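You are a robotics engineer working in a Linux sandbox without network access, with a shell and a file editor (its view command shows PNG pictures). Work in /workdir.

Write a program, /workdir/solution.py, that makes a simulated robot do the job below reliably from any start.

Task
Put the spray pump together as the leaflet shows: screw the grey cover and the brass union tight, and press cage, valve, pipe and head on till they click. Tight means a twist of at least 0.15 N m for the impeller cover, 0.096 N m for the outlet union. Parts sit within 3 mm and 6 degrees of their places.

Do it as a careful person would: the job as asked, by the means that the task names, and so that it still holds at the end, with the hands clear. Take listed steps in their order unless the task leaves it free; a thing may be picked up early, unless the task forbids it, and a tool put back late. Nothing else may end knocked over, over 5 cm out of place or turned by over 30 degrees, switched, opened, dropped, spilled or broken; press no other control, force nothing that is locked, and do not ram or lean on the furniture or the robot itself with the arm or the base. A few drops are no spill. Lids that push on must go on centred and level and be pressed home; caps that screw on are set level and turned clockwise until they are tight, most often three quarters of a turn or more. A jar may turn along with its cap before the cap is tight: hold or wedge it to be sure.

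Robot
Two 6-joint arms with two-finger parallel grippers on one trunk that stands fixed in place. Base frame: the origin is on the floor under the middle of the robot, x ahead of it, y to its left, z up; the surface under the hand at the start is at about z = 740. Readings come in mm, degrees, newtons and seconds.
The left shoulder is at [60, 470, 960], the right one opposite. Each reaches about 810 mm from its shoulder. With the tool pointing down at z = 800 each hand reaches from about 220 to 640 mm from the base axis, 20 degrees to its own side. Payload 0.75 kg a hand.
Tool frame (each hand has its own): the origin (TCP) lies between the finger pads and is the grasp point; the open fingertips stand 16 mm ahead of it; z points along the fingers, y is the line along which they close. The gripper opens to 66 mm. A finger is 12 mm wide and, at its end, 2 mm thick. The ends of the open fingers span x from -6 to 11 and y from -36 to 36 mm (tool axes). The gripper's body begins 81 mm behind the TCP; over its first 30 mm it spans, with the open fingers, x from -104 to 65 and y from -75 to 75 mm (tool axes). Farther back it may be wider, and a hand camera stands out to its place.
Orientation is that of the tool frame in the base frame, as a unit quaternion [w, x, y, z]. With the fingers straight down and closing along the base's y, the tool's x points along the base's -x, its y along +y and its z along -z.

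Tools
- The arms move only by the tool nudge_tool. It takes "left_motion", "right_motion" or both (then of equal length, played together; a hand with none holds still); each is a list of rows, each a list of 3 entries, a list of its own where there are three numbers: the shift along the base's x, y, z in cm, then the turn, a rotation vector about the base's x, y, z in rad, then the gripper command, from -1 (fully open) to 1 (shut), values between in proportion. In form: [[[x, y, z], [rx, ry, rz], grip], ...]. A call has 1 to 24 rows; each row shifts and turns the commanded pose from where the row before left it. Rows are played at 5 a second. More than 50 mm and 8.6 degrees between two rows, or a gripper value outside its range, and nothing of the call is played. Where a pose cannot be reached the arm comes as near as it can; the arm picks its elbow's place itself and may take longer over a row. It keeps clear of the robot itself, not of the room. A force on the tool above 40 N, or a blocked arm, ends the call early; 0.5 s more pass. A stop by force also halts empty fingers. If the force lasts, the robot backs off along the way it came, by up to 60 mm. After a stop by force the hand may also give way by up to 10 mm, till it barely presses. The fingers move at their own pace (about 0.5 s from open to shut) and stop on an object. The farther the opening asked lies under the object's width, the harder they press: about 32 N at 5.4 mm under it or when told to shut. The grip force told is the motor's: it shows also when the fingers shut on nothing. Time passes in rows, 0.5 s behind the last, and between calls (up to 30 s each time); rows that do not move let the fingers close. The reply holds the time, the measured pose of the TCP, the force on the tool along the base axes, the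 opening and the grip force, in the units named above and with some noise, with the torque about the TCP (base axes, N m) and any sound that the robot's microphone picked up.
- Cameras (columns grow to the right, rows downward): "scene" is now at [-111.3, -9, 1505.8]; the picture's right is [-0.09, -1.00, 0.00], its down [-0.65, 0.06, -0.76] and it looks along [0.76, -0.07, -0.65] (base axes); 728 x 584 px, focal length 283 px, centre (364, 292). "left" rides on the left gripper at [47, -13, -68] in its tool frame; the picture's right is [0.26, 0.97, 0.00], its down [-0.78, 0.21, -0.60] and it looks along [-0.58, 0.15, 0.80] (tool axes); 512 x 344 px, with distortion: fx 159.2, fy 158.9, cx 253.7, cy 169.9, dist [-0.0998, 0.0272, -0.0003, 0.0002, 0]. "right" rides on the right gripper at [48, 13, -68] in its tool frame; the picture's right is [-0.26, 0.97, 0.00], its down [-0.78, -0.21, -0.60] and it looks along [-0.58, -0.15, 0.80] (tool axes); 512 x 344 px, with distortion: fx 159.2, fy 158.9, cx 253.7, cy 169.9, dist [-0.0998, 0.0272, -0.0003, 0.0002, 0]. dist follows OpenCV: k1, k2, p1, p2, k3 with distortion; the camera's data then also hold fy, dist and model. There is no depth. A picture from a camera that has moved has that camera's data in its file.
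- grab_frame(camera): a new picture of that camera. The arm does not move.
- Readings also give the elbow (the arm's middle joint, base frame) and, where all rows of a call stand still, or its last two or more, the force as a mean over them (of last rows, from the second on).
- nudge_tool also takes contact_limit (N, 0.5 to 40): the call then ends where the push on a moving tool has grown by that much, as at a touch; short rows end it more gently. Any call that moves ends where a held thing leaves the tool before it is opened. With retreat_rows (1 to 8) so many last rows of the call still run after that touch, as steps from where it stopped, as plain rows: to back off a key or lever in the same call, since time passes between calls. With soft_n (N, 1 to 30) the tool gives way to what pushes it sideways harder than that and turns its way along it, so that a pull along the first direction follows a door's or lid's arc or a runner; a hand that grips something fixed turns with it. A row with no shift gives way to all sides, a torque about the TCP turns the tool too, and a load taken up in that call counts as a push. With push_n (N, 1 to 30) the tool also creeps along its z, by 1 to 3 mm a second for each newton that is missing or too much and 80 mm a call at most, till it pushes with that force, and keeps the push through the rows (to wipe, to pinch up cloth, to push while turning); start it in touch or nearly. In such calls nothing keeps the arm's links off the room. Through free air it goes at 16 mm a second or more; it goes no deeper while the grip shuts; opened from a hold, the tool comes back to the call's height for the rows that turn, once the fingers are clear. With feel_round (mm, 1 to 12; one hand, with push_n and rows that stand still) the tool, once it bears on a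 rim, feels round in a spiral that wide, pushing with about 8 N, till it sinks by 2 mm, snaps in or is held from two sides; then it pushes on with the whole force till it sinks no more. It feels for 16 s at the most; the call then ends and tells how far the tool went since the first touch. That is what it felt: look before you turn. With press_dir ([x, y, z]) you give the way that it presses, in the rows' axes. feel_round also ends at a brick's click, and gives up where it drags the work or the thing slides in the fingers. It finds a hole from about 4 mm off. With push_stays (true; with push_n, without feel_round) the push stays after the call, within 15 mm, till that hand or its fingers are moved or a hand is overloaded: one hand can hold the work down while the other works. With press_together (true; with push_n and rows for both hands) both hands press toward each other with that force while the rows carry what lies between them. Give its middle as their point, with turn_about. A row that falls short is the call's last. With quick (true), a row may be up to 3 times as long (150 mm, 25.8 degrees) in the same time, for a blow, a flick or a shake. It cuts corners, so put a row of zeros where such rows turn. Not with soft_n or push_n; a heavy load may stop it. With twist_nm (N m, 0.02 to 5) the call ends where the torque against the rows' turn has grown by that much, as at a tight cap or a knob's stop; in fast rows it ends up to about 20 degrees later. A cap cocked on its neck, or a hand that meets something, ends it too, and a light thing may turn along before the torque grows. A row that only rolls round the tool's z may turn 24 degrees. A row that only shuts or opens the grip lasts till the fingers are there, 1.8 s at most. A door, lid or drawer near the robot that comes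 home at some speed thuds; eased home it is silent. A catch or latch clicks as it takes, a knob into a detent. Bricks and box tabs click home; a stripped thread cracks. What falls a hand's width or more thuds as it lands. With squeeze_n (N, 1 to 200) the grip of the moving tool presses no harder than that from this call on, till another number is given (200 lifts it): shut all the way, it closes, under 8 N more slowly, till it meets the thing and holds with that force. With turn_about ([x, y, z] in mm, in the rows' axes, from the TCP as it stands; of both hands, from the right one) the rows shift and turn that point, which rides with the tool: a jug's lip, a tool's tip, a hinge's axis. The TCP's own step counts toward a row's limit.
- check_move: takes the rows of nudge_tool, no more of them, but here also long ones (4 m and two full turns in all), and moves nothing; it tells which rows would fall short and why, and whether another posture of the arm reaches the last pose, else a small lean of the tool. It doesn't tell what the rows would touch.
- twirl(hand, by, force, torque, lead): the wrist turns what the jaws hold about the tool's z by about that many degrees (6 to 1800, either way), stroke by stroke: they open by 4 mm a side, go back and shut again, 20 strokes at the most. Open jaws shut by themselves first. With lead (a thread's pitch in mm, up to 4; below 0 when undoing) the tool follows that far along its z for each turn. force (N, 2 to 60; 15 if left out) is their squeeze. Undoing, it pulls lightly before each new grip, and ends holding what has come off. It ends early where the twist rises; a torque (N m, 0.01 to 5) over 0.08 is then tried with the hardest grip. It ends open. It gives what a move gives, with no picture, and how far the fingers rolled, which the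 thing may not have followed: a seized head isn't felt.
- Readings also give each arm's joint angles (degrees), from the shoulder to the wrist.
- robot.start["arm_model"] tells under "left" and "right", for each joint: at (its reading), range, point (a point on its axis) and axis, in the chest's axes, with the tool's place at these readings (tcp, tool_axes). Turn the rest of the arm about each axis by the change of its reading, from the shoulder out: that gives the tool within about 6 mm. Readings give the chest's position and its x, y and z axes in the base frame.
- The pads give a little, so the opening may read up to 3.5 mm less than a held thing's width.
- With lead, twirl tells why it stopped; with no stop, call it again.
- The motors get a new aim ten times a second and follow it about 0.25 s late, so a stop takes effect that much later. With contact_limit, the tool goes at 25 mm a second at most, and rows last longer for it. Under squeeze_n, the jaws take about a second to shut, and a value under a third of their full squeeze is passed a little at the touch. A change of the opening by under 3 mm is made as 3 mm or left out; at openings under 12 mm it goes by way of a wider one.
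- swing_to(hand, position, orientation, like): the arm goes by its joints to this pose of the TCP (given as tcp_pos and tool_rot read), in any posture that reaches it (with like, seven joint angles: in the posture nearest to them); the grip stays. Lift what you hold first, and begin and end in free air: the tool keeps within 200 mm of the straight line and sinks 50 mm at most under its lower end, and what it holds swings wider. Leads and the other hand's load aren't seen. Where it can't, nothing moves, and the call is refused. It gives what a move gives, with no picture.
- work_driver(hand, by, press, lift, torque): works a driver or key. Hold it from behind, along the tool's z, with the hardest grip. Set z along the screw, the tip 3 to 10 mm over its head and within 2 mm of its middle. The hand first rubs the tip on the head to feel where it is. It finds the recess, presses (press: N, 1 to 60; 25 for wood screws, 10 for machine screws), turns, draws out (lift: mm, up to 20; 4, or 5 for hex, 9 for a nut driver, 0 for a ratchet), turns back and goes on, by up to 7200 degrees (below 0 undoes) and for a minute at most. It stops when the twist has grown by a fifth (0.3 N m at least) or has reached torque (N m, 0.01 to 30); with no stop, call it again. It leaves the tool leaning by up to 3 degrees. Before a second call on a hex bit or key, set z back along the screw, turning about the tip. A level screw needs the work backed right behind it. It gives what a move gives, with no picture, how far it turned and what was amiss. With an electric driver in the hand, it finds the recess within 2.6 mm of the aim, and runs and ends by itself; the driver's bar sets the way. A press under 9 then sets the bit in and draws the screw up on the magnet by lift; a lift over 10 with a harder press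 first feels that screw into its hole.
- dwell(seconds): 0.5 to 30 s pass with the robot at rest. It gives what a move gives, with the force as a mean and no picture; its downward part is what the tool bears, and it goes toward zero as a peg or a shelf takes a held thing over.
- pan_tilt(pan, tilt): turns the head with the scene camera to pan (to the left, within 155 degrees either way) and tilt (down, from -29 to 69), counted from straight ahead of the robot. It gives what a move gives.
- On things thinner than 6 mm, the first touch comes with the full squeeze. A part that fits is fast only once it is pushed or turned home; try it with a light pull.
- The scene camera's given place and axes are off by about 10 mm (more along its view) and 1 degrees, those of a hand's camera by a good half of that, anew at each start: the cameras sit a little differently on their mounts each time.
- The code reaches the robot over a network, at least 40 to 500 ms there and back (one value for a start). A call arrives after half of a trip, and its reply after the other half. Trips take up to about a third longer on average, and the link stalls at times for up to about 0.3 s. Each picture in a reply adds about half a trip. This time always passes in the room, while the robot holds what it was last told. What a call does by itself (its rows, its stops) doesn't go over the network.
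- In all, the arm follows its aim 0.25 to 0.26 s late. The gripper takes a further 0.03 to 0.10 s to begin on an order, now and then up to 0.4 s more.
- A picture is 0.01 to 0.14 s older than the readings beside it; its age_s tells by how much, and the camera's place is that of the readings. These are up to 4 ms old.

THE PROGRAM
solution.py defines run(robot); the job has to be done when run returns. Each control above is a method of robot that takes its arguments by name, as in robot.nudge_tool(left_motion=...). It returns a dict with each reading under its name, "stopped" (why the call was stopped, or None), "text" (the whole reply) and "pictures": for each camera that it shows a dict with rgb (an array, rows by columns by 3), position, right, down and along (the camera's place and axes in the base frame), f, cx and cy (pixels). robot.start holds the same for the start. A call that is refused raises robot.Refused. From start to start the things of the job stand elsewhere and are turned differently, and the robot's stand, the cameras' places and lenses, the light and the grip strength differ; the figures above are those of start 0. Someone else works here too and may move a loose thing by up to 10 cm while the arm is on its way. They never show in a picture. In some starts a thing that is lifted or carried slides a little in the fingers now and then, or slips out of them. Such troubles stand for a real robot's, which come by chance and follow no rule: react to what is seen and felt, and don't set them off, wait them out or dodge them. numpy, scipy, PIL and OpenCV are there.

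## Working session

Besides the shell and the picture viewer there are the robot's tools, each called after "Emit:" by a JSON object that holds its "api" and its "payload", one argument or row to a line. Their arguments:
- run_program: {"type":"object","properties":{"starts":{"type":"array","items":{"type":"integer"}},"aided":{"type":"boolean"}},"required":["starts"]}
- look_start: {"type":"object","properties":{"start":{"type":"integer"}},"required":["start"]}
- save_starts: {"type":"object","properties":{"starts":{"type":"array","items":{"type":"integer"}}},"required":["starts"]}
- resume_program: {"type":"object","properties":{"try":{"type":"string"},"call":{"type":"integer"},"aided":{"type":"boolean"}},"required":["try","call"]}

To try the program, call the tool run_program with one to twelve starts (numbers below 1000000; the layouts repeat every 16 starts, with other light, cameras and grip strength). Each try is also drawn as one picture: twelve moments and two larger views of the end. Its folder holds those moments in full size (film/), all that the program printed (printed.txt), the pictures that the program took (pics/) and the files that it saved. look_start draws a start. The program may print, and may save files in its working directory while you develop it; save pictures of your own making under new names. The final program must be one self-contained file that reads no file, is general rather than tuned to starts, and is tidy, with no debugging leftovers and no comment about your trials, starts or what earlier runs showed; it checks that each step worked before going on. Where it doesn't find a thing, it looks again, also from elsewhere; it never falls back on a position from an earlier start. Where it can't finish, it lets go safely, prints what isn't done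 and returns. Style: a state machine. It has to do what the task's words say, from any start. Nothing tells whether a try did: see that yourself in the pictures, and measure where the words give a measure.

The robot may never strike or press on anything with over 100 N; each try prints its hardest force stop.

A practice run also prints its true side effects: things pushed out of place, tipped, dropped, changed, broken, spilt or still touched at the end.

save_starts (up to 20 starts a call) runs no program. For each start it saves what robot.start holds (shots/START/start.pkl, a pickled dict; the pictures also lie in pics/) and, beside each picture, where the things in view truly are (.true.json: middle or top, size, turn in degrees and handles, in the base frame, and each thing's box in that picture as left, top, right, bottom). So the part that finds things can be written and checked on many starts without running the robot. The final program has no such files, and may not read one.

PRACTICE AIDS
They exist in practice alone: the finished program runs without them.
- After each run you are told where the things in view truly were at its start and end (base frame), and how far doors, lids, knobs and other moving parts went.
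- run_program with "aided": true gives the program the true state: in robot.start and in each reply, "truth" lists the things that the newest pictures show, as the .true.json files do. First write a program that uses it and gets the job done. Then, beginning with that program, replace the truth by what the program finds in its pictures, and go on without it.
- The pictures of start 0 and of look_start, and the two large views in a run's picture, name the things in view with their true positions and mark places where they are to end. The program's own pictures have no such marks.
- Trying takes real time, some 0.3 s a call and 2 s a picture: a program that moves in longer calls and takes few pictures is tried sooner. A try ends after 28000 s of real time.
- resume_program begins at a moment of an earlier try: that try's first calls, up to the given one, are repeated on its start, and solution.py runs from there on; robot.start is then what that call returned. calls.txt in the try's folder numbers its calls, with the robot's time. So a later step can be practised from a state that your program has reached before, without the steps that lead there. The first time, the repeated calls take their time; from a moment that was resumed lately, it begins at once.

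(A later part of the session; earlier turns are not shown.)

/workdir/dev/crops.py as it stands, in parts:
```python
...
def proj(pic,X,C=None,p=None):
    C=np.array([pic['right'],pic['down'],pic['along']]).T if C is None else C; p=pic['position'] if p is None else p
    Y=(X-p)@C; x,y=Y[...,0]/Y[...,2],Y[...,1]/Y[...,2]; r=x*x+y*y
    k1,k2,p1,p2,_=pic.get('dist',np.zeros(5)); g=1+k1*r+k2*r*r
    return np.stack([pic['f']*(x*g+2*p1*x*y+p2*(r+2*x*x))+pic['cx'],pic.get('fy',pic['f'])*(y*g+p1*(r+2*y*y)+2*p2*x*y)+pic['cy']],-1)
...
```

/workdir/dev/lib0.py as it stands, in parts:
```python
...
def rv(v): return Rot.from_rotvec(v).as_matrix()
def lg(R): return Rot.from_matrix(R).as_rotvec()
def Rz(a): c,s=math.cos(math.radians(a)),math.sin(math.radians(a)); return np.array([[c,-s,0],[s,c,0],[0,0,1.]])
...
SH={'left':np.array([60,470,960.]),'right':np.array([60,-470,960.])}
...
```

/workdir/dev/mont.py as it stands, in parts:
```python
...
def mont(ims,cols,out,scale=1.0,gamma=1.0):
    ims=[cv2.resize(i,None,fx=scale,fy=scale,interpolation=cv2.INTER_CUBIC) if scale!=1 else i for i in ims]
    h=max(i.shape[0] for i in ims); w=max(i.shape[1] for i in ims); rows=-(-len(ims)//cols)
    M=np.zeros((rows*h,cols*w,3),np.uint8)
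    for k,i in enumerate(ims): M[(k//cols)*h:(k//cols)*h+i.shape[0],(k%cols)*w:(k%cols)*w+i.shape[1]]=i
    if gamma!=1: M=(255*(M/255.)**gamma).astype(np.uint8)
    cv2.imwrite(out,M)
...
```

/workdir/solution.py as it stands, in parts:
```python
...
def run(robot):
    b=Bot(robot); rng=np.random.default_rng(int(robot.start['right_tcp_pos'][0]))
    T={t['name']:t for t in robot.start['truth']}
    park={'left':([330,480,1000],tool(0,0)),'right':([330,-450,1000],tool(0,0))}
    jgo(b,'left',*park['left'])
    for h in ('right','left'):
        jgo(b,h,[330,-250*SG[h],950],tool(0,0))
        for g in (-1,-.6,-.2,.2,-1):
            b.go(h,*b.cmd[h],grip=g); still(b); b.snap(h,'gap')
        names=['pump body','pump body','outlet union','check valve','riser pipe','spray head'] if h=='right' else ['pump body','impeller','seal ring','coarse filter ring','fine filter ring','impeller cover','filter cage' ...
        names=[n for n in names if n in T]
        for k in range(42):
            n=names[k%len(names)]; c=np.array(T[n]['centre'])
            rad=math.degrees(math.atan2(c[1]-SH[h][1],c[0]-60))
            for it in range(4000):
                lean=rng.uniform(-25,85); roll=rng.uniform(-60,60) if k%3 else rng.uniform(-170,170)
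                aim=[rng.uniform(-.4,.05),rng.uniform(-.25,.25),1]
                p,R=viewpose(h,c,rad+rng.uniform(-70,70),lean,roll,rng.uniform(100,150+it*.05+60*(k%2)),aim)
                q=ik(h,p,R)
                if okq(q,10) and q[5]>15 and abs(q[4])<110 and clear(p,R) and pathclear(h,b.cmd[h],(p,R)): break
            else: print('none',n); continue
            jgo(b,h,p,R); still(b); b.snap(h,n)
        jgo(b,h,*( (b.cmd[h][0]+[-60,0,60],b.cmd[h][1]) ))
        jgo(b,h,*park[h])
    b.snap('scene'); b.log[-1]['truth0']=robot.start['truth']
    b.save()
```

View /workdir/pics/z.png

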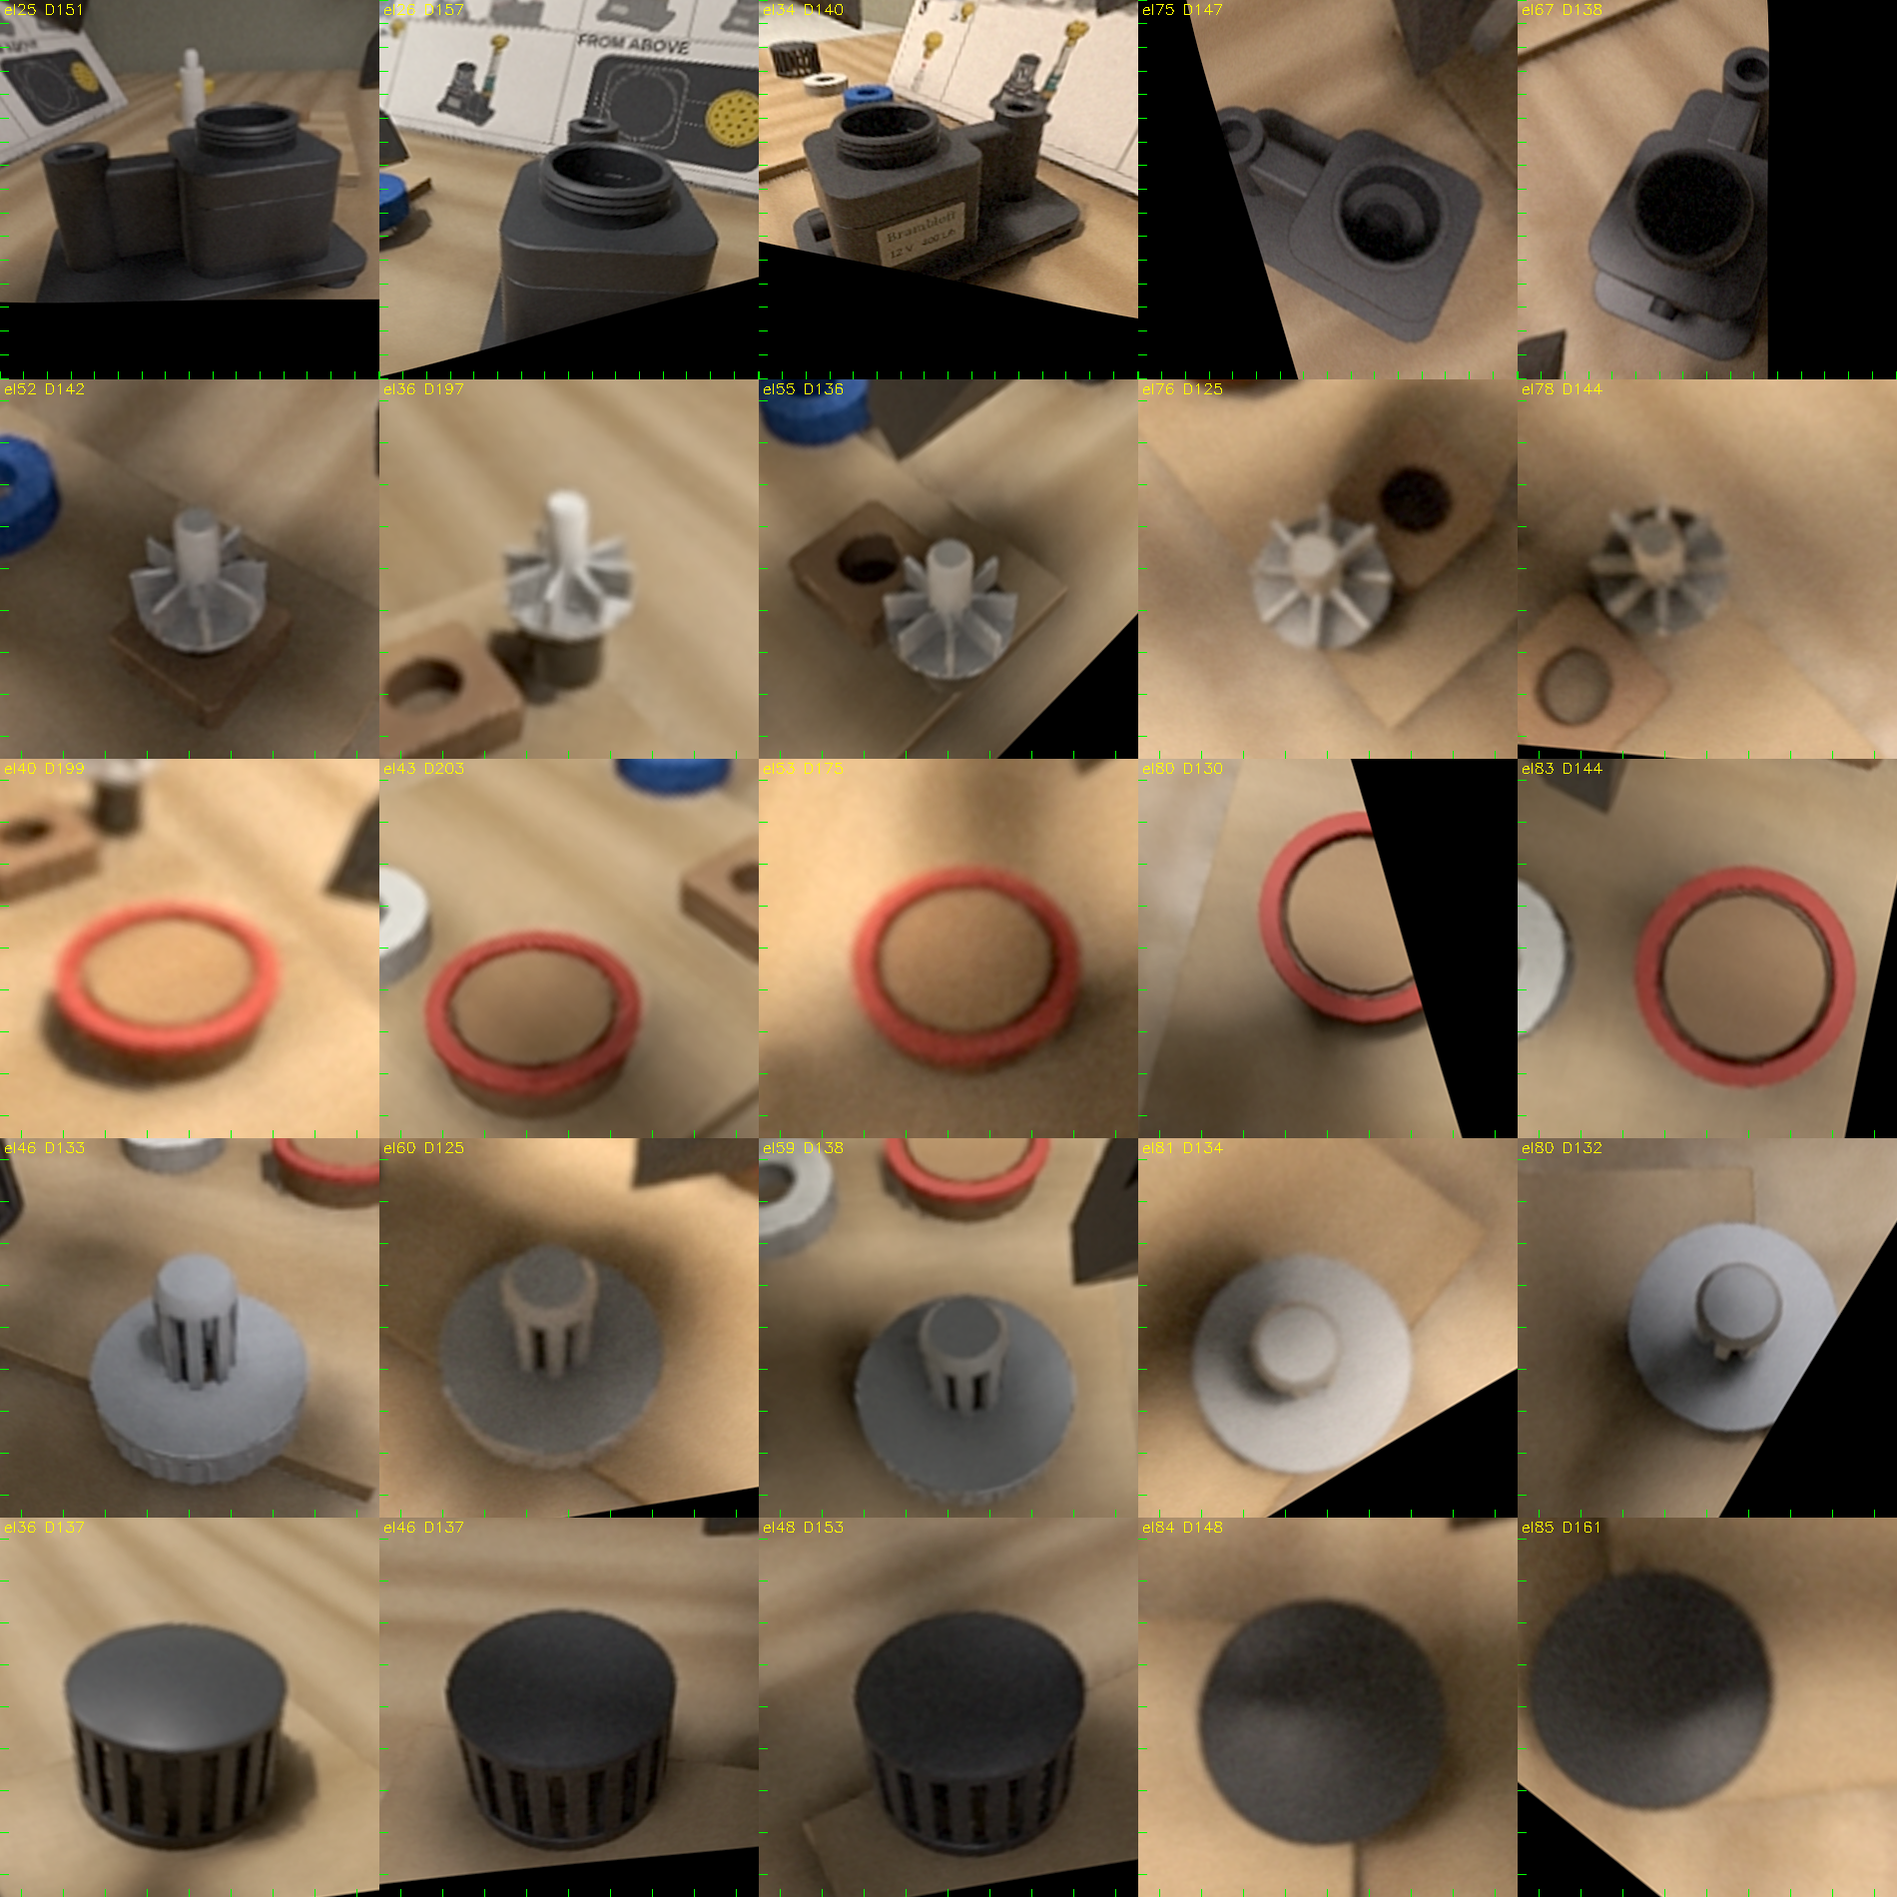

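View /workdir/pics/m.png

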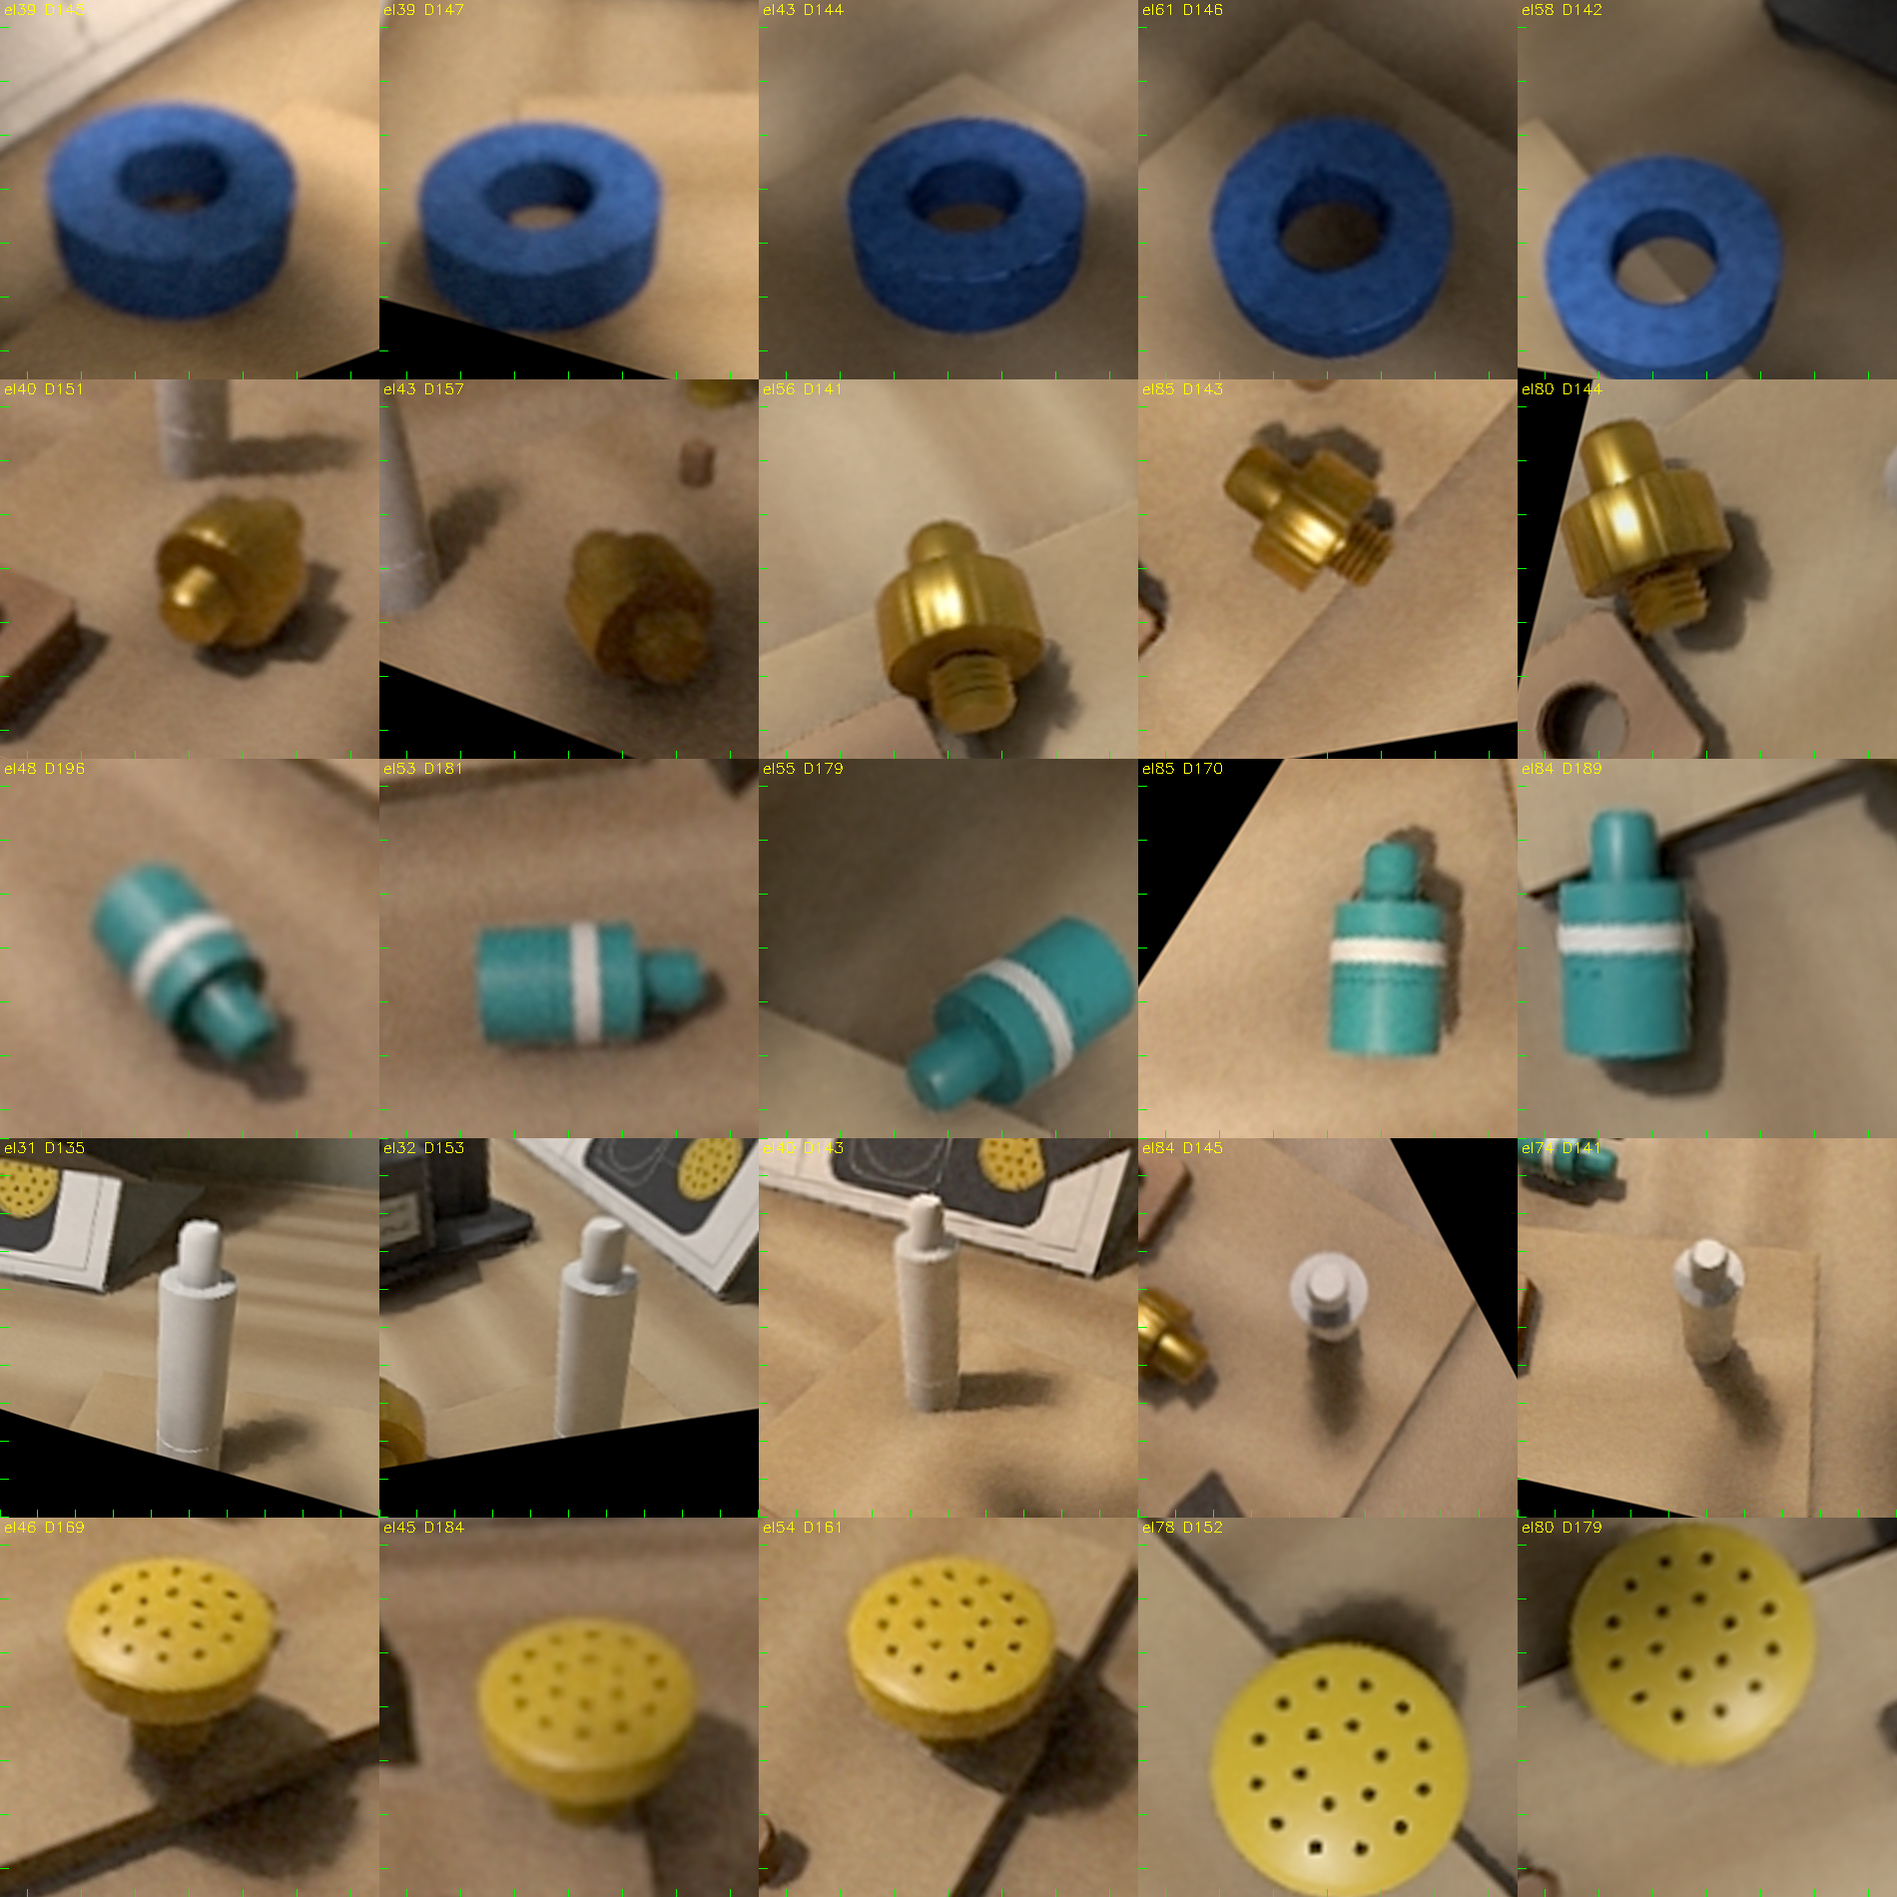

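```bash
cd /workdir; cat > dev/eng.py <<'E'
import numpy as np, cv2, math, pickle
from lib0 import *
def T_(R,p):
    T=np.eye(4); T[:3,:3]=R; T[:3,3]=p; return T
def inv(T): return T_(T[:3,:3].T,-T[:3,:3].T@T[:3,3])
def app(T,P): return P@T[:3,:3].T+T[:3,3]
def tw(x): return T_(cv2.Rodrigues(np.array(x[3:6],float))[0],x[:3])
def untw(T): return np.r_[T[:3,3],lg(T[:3,:3])]
class Solid:
    def __init__(s,prof,x=0,y=0,hx=0,hy=0,n=None,lite=False):
        s.prof=np.array(prof,float); s.c=np.array([x,y,0.]); s.h=np.array([hx,hy])
        s.z0,s.z1,s.r=s.prof[:,1].min(),s.prof[:,1].max(),s.prof[:,0].max()
        if not lite:
            pr=np.vstack([s.prof*[1,1]]); g=np.zeros((int((s.z1-s.z0)*4)+9,int(s.r*4)+9),np.uint8)
            pr[pr[:,0]==0,0]=-2
            cv2.fillPoly(g,[np.round((pr-[0,s.z0-1])*4).astype(np.int32)],1)
            s.grid=cv2.erode(g,np.ones((3,3),np.uint8))>0
    def inside(s,P):
        d=np.maximum(np.abs(P[...,:2]-s.c[:2])-s.h,0); r=np.hypot(d[...,0],d[...,1])
        i=np.clip((P[...,2]-s.z0+1)*4+.5,0,s.grid.shape[0]-1).astype(int); j=np.minimum(r*4+.5,s.grid.shape[1]-1).astype(int)
        return s.grid[i,j]
    def ring(s,n):
        a=(np.arange(n)+.5)*2*np.pi/n; N=np.c_[np.cos(a),np.sin(a),0*a]; C=np.sign(N)*[*s.h,0]
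        if s.h.any():
            t=np.linspace(-.9,.9,12)[:,None]
            for k in (0,1):
                for sg in (-1,1):
                    e=np.eye(3)[k]*sg; N=np.vstack([N,e+0*t]); C=np.vstack([C,e*s.h[k]+t*np.eye(3)[1-k]*s.h[1-k]])
        return C+s.c,N
    def edges(s,eye):
        "points, tangents, outward dirs, weights (0: not an edge from here)"
        pr=s.prof; d=np.roll(pr,-1,0)-pr; d/=np.linalg.norm(d,axis=1)[:,None]+1e-9; nr=np.c_[d[:,1],-d[:,0]]
        out=[]; Z=np.array([0,0,1.])
        for k,(r,z) in enumerate(pr):
            if r==0: continue
            C,N=s.ring(16 if r<8 else 24 if r<13 else 44); P=C+N*r+Z*z; V=eye-P; V/=np.linalg.norm(V,axis=1)[:,None]
            vr=(V*N).sum(1); a=nr[k-1,0]*vr+nr[k-1,1]*V[:,2]; b=nr[k,0]*vr+nr[k,1]*V[:,2]
            turn=d[k-1,0]*d[k,1]-d[k-1,1]*d[k,0]
            w=np.where((a*b<0)&(turn>0),1.,np.where((np.minimum(a,b)>.15)&(abs(turn)>.8),.4,0))
            m=nr[k-1]+nr[k]
            out.append((P,np.cross(Z,N),N*m[0]+Z*m[1],w))
        cores=[np.array([i,j,0])*[*s.h,0] for i in (-1,1) for j in (-1,1)] if s.h.any() else [np.zeros(3)]
        for k in range(len(pr)):
            (r0,z0),(r1,z1)=pr[k],pr[(k+1)%len(pr)]
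            if z1-z0<2.5 or r0==0: continue
            t=np.linspace(.12,.88,max(2,int((z1-z0)/2.5)))[:,None] if not hasattr(s,'fix') else np.linspace(.12,.88,6)[:,None]
            for c in cores:
                e=eye-c-s.c; D=math.hypot(e[0],e[1])+1e-9; cs=(r0-nr[k,1]/nr[k,0]*(e[2]-z0))/D
                for sg in (-1,1):
                    a=math.atan2(e[1],e[0])+sg*math.acos(np.clip(cs,-1,1)); N=np.array([math.cos(a),math.sin(a),0])
                    ok=abs(cs)<1 and (N*c>=0).all(); A=c+s.c+N*r0+Z*z0; B=c+s.c+N*r1+Z*z1
                    out.append((A+t*(B-A),(B-A)/np.linalg.norm(B-A)+0*t,N+0*t,np.full(len(t),float(ok))))
        return [np.concatenate(x) for x in zip(*out)]
STEPS=np.r_[.7,1.4,np.arange(2.2,30,1.3),np.arange(31,130,3.)]
def hidden(solids,P,eye,steps=STEPS):
    V=eye-P; V/=np.linalg.norm(V,axis=1)[:,None]; Q=P[:,None]+V[:,None]*steps[:,None]
    return np.any([s.inside(Q).any(1) for s in solids],0)
class View:
    def __init__(s,pic,mask=None):
        s.rgb=pic['rgb']; s.f=np.array([pic['f'],pic.get('fy',pic['f'])]); s.c=np.array([pic['cx'],pic['cy']]); s.k=pic.get('dist',np.zeros(5))
        C=np.array([pic['right'],pic['down'],pic['along']]).T; u,_,vt=np.linalg.svd(C); s.T0=T_(u@vt,pic['position']); s.T=s.T0.copy()
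        L=np.log(cv2.GaussianBlur(s.rgb.astype(np.float32),(0,0),.7)+18)
        y=np.sqrt(cv2.GaussianBlur(s.rgb.astype(np.float32),(0,0),.7).mean(2)+18)/5.5
        s.F=np.dstack([y,1.5*(L[...,0]-L[...,1]),1.5*(L[...,2]-L[...,1])]).astype(np.float32)
        s.free=np.ones(s.rgb.shape[:2],np.float32) if mask is None else (~mask).astype(np.float32)
        s.free[:2]=0; s.free[-2:]=0; s.free[:,:2]=0; s.free[:,-2:]=0
    def px(s,Y):
        z=np.maximum(Y[...,2],1e-3); x,y=Y[...,0]/z,Y[...,1]/z; r=np.minimum(x*x+y*y,9); k1,k2,p1,p2,_=s.k; g=1+k1*r+k2*r*r
        return np.stack([x*g+2*p1*x*y+p2*(r+2*x*x),y*g+p1*(r+2*y*y)+2*p2*x*y],-1)*s.f+s.c
    def dpx(s,Y):
        u=s.px(Y); return u,np.stack([(s.px(Y+e*.01)-u)/.01 for e in np.eye(3)],-1)
    def at(s,img,uv):
        sh=uv.shape[:-1]; m=np.clip(uv,-9,2000).reshape(-1,sh[-1],2).astype(np.float32)
        return cv2.remap(img,m,None,cv2.INTER_LINEAR).reshape(*sh,*img.shape[2:])
def visible(v,M,solids,others=()):
    "M object->camera. returns index of usable edge points, P, uv, normal, J, w"
    eye=inv(M)[:3,3]; P,Tn,O,w=[np.concatenate(x) for x in zip(*[s.edges(eye) for s in solids])]
    Y=app(M,P); i=np.nonzero((w>0)&(Y[:,2]>12))[0]
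    if len(i): i=i[v.at(v.free,v.px(Y[i])[None])[0]>.99]
    if len(i): i=i[~hidden(solids,P[i],eye)]
    for Mo,so in others:
        if len(i):
            Io=inv(Mo); Q=app(Io,Y[i]); e=Io[:3,3]; V=e-Q; V/=np.linalg.norm(V,axis=1)[:,None]
            t=((np.array([0,0,25])-Q)*V).sum(1); near=(np.linalg.norm(Q+V*t[:,None]-[0,0,25],axis=1)<80)&(t>-80)
            if near.any():
                S=np.maximum(t[near,None]+np.arange(-70,70,2.5),.7); QQ=Q[near,None]+V[near,None]*S[...,None]
                h=np.zeros(len(i),bool); h[near]=np.any([s.inside(QQ).any(1) for s in so],0); i=i[~h]
    if not len(i): return None
    uv,J=v.dpx(Y[i]); t=np.einsum('nij,nj->ni',J,Tn[i]@M[:3,:3].T); n=np.c_[t[:,1],-t[:,0]]; n/=np.linalg.norm(n,axis=1)[:,None]+1e-9
    o=np.einsum('nij,nj->ni',J,O[i]@M[:3,:3].T); n*=np.where((o*n).sum(1)<0,-1,1)[:,None]
    return dict(i=i,P=P[i],Y=Y[i],uv=uv,n=n,g=np.einsum('ni,nij->nj',n,J),w=w[i])
def strength(v,uv,n,S):
    Q=uv[:,None]+n[:,None]*S[:,None]; t=np.c_[-n[:,1],n[:,0]][:,None]
    G=sum(v.at(v.F,Q+n[:,None]*.6+t*k)-v.at(v.F,Q-n[:,None]*.6+t*k) for k in (-1,0,1))/3
    return np.linalg.norm(G,axis=2)*(v.at(v.free,Q)>.99)
def match(v,E,reach):
    S=np.arange(-reach-1,reach+1.01,.5); G=strength(v,E['uv'],E['n'],S)
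    pk=(G[:,1:-1]>G[:,:-2])&(G[:,1:-1]>=G[:,2:]); sc=pk*np.minimum(G[:,1:-1],.35)**.7*np.exp(-.5*(S[1:-1]/(.6*reach))**2)
    k=sc.argmax(1)+1; r=np.arange(len(k)); a,b,c=G[r,k-1],G[r,k],G[r,k+1]
    off=S[k]+.25*(a-c)/np.minimum(a-2*b+c,-1e-6); q=np.clip((b-.025)/.08,0,1)*(sc.max(1)>0)*((a>0)&(c>0))
    return np.where(q>0,off,0),q
def draw(v,Es,scale=2,col=(0,255,0)):
    im=cv2.resize((255*(v.rgb[:,:,::-1]/255.)**.7).astype(np.uint8),None,fx=scale,fy=scale,interpolation=cv2.INTER_CUBIC)
    for E in Es:
        if E is None: continue
        for u,w in zip(E['uv'],E['w']): cv2.circle(im,tuple(np.round((u+.5)*scale-.5).astype(int)),1,col if w>.9 else (255,0,255),-1)
    return im
D0=dict(
 body=dict(pz0=4,pz1=10,pr=10,hx=-22,hh=30,hr=10,hz=53,nr=20,nb=16.5,ox=44,orr=12,oz=48,ob=6.5,dw=7,dz=42),
 impeller=dict(r0=8,z0=22,r1=15,z1=24,z2=32,r2=4.5),
 seal=dict(r=25.5,b=20.8,h=3.5),blue=dict(r=21,b=9.3,h=14),white=dict(r=21,b=9.3,h=12),
 cover=dict(r=26,z=12,r1=8.5,h=40),cage=dict(r=25,z=30),
 union=dict(r0=6,z0=10,r1=12.7,z1=23,r2=6),valve=dict(r=10.7,z=29,r1=5.3,b0=18,b1=22.5),
 pipe=dict(r=8.5,z=58,r1=4.7),head=dict(r0=8,z0=19,r1=19,z1=28))
def build(name,d,lite=False):
    g=type('d',(),d); S=lambda p,*a:Solid(p,*a,lite=lite)
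    if name=='body':
        return [S([(0,g.pz0),(g.pr,g.pz0),(g.pr,g.pz1),(0,g.pz1)],0,0,64-g.pr,36-g.pr),
                S([(0,9),(g.hr,9),(g.hr,g.hz),(0,g.hz)],g.hx,0,g.hh-g.hr,g.hh-g.hr),
                S([(g.nb,g.hz-.5),(g.nr,g.hz-.5),(g.nr,63),(g.nb,63)],g.hx),
                S([(g.ob,9),(g.orr,9),(g.orr,g.oz),(g.ob,g.oz)],g.ox),
                S([(0,9),(2,9),(2,g.dz),(0,g.dz)],20,0,14,g.dw-2)]
    if name=='impeller': return [S([(0,0),(g.r0,0),(g.r0,g.z0),(g.r1,g.z0),(g.r1,g.z1),(g.r2,g.z2),(g.r2,49),(g.r2-1,50),(0,50)])]
    if name in('seal','blue','white'): return [S([(g.b,0),(g.r,0),(g.r,g.h),(g.b,g.h)])]
    if name=='cover': return [S([(0,0),(g.r,0),(g.r,g.z),(g.r1,g.z),(g.r1,g.h-1.5),(g.r1-1.5,g.h),(0,g.h)])]
    if name=='cage': return [S([(0,0),(g.r,0),(g.r,g.z),(0,32)])]
    if name=='union': return [S([(0,0),(g.r0-1,0),(g.r0,1),(g.r0,g.z0),(g.r1,g.z0),(g.r1,g.z1),(g.r2,g.z1),(g.r2,32.5),(g.r2-1.2,34),(0,34)])]
    if name=='valve': return [S([(0,0),(g.r,0),(g.r,g.z),(g.r1,g.z),(g.r1,38.5),(g.r1-1.2,40),(0,40)])]
    if name=='pipe': return [S([(0,0),(g.r,0),(g.r,g.z),(g.r1,g.z),(g.r1,66.8),(g.r1-1,68),(0,68)])]
    if name=='head': return [S([(0,0),(g.r0,0),(g.r0,g.z0),(g.r1,g.z0),(g.r1,g.z1),(g.r1-6,30),(0,30)])]
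NAMES={'pump body':'body','impeller':'impeller','seal ring':'seal','coarse filter ring':'blue','fine filter ring':'white','impeller cover':'cover','filter cage':'cage','outlet union':'union','check valve':'valve','riser pipe':'pipe','spray head':'head'}
def true_poses(truth):
    out={}
    for t in truth:
        n=NAMES.get(t['name'])
        if n and t['tilt']==0: out[n]=T_(Rz(t['yaw'] if n=='body' else 0),[*t['centre'][:2],t['foot_top_z'][0]-(.3 if n=='seal' else 0)])
    return out
E
cat > dev/fitcam.py <<'E'
import sys; sys.path.insert(0,'/workdir/dev')
from eng import *; from mont import mont
def load(s):
    L=pickle.load(open(f'/workdir/runs/006_start{s}/log.pkl','rb')); O=true_poses(L[-1]['truth0']); out=[]
    for h in SH:
        E=[e for e in L if e['cam']==h and e['tag']!='gap']
        st=np.array([e['pic']['rgb'].mean(2) for e in E]); m=np.percentile(st,65,axis=0)<72; m[:95]=0
        m=cv2.dilate(cv2.morphologyEx(m.astype(np.uint8),cv2.MORPH_CLOSE,np.ones((9,9))),np.ones((9,9)))>0
        for e in E:
            v=View(e['pic'],m); v.e=e; v.h=h; v.s=s; v.O=O; out.append(v)
    return out
def allE(v,SOL,occl=True):
    W=inv(v.T); M={n:W@T for n,T in v.O.items()}; out={}
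    for n in M:
        if np.linalg.norm(M[n][:3,3])>420: continue
        E=visible(v,M[n],SOL[n],[(M[o],SOL[o]) for o in M if o!=n] if occl else [])
        if E is not None: out[n]=E
    return out
def cat(Es): return {k:np.concatenate([E[k] for E in Es.values()]) for k in ('Y','uv','n','g','w')}
def coarse(v,SOL):
    Es=allE(v,SOL,False)
    if not Es: return
    E=cat(Es); k=E['w']>.9; Y,n=E['Y'][k],E['n'][k]
    F=cv2.GaussianBlur(v.F,(0,0),1.3); gx,gy=cv2.Sobel(F,-1,1,0)/4,cv2.Sobel(F,-1,0,1)/4
    A=np.arange(-.13,.131,.012); RS=np.array([rv([a,b,c]) for a in A for b in A for c in (-.05,0,.05)])
    uv=v.px(np.einsum('rij,nj->rni',RS,Y)); G=np.linalg.norm(v.at(gx,uv)*n[:,:1]+v.at(gy,uv)*n[:,1:],axis=2)*v.at(v.free,uv)
    v.T=v.T@T_(RS[np.minimum(G,.2).sum(1).argmax()].T,[0,0,0])
def fitcam(v,SOL,reaches,prior=None):
    prior=v.T0 if prior is None else prior
    for reach in reaches:
        Es=allE(v,SOL,reach<4)
        if not Es: v.H=np.zeros((6,6)); v.q=0; v.n=0; return
        E=cat(Es); off,q=match(v,E,reach); J=np.c_[E['g'],np.cross(E['Y'],E['g'])]; x=np.zeros(6)
        Pi=np.diag(1/np.array([15,15,15,.08,.08,.08])**2); x0=untw(inv(prior)@v.T)
        for it in range(5):
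            r=off-J@x; w=q*E['w']/(1+(r/(.3*reach))**2)**2/ .7**2
            H=J.T@(J*w[:,None]); x=np.linalg.solve(H+Pi,J.T@(w*off)+Pi@x0)
        v.T=v.T@inv(tw(x))
    v.H=H; v.q=(q*E['w']*(abs(r)<.8)).sum()/E['w'].sum(); v.n=len(q)
if __name__=='__main__':
    SOL={n:build(n,d) for n,d in D0.items()}; V=[v for s in (3,4,8) for v in load(s)]
    for v in V: coarse(v,SOL); fitcam(v,SOL,(7,6,5,4,3,2.5,2,2))
    print(np.round([v.q for v in V],2))
    pickle.dump([(v.T,v.H,v.q,v.n) for v in V],open('/workdir/dev/cams.pkl','wb'))
    mont([draw(V[i],allE(V[i],SOL).values())[:400] for i in (0,7,42,48,49,54,90,127)],2,'/workdir/pics/m.png')
E
time python3 dev/fitcam.py
```

```text
[0.51 0.64 0.71 0.57 0.7  0.71 0.84 0.37 0.69 0.64 0.57 0.76 0.91 0.75
 0.44 0.59 0.75 0.62 0.85 0.8  0.67 0.5  0.64 0.77 0.41 0.83 0.73 0.84
 0.3  0.59 0.64 0.46 0.36 0.6  0.68 0.45 0.5  0.59 0.69 0.77 0.41 0.76
 0.4  0.29 0.41 0.7  0.67 0.79 0.37 0.33 0.37 0.77 0.81 0.6  0.39 0.36
 0.49 0.81 0.72 0.57 0.2  0.28 0.45 0.43 0.56 0.6  0.34 0.35 0.52 0.54
 0.21 0.54 0.36 0.37 0.41 0.71 0.42 0.76 0.35 0.38 0.44 0.62 0.81 0.56
 0.58 0.56 0.62 0.48 0.74 0.64 0.86 0.58 0.65 0.77 0.49 0.69 0.76 0.71
 0.41 0.76 0.47 0.74 0.73 0.67 0.62 0.57 0.61 0.76 0.6  0.73 0.74 0.87
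 0.49 0.63 0.38 0.8  0.61 0.77 0.94 0.57 0.74 0.71 0.55 0.77 0.65 0.7
 0.32 0.62 0.53 0.65 0.76 0.91 0.48 0.43 0.38 0.61 0.46 0.71 0.47 0.48
 0.43 0.63 0.43 0.46 0.36 0.48 0.53 0.63 0.42 0.51 0.31 0.38 0.5  0.65
 0.34 0.76 0.51 0.51 0.59 0.4  0.63 0.69 0.26 0.4  0.6  0.78 0.71 0.76
 0.39 0.53 0.4  0.68 0.44 0.68 0.7  0.51 0.41 0.37 0.39 0.28 0.6  0.84
 0.49 0.55 0.52 0.53 0.62 0.73 0.3  0.37 0.36 0.37 0.61 0.56 0.56 0.65
 0.4  0.61 0.44 0.62 0.43 0.52 0.86 0.32 0.47 0.51 0.5  0.58 0.55 0.43
 0.37 0.4  0.58 0.72 0.42 0.7  0.44 0.35 0.76 0.65 0.35 0.81 0.43 0.37
 0.8  0.51 0.54 0.51 0.42 0.41 0.46 0.45 0.36 0.65 0.53 0.36 0.56 0.37
 0.61 0.51 0.41 0.41 0.57 0.44 0.76 0.68 0.3  0.3  0.41 0.82 0.45 0.84]
real	0m50.876s
user	0m49.166s
sys	0m2.904s
```

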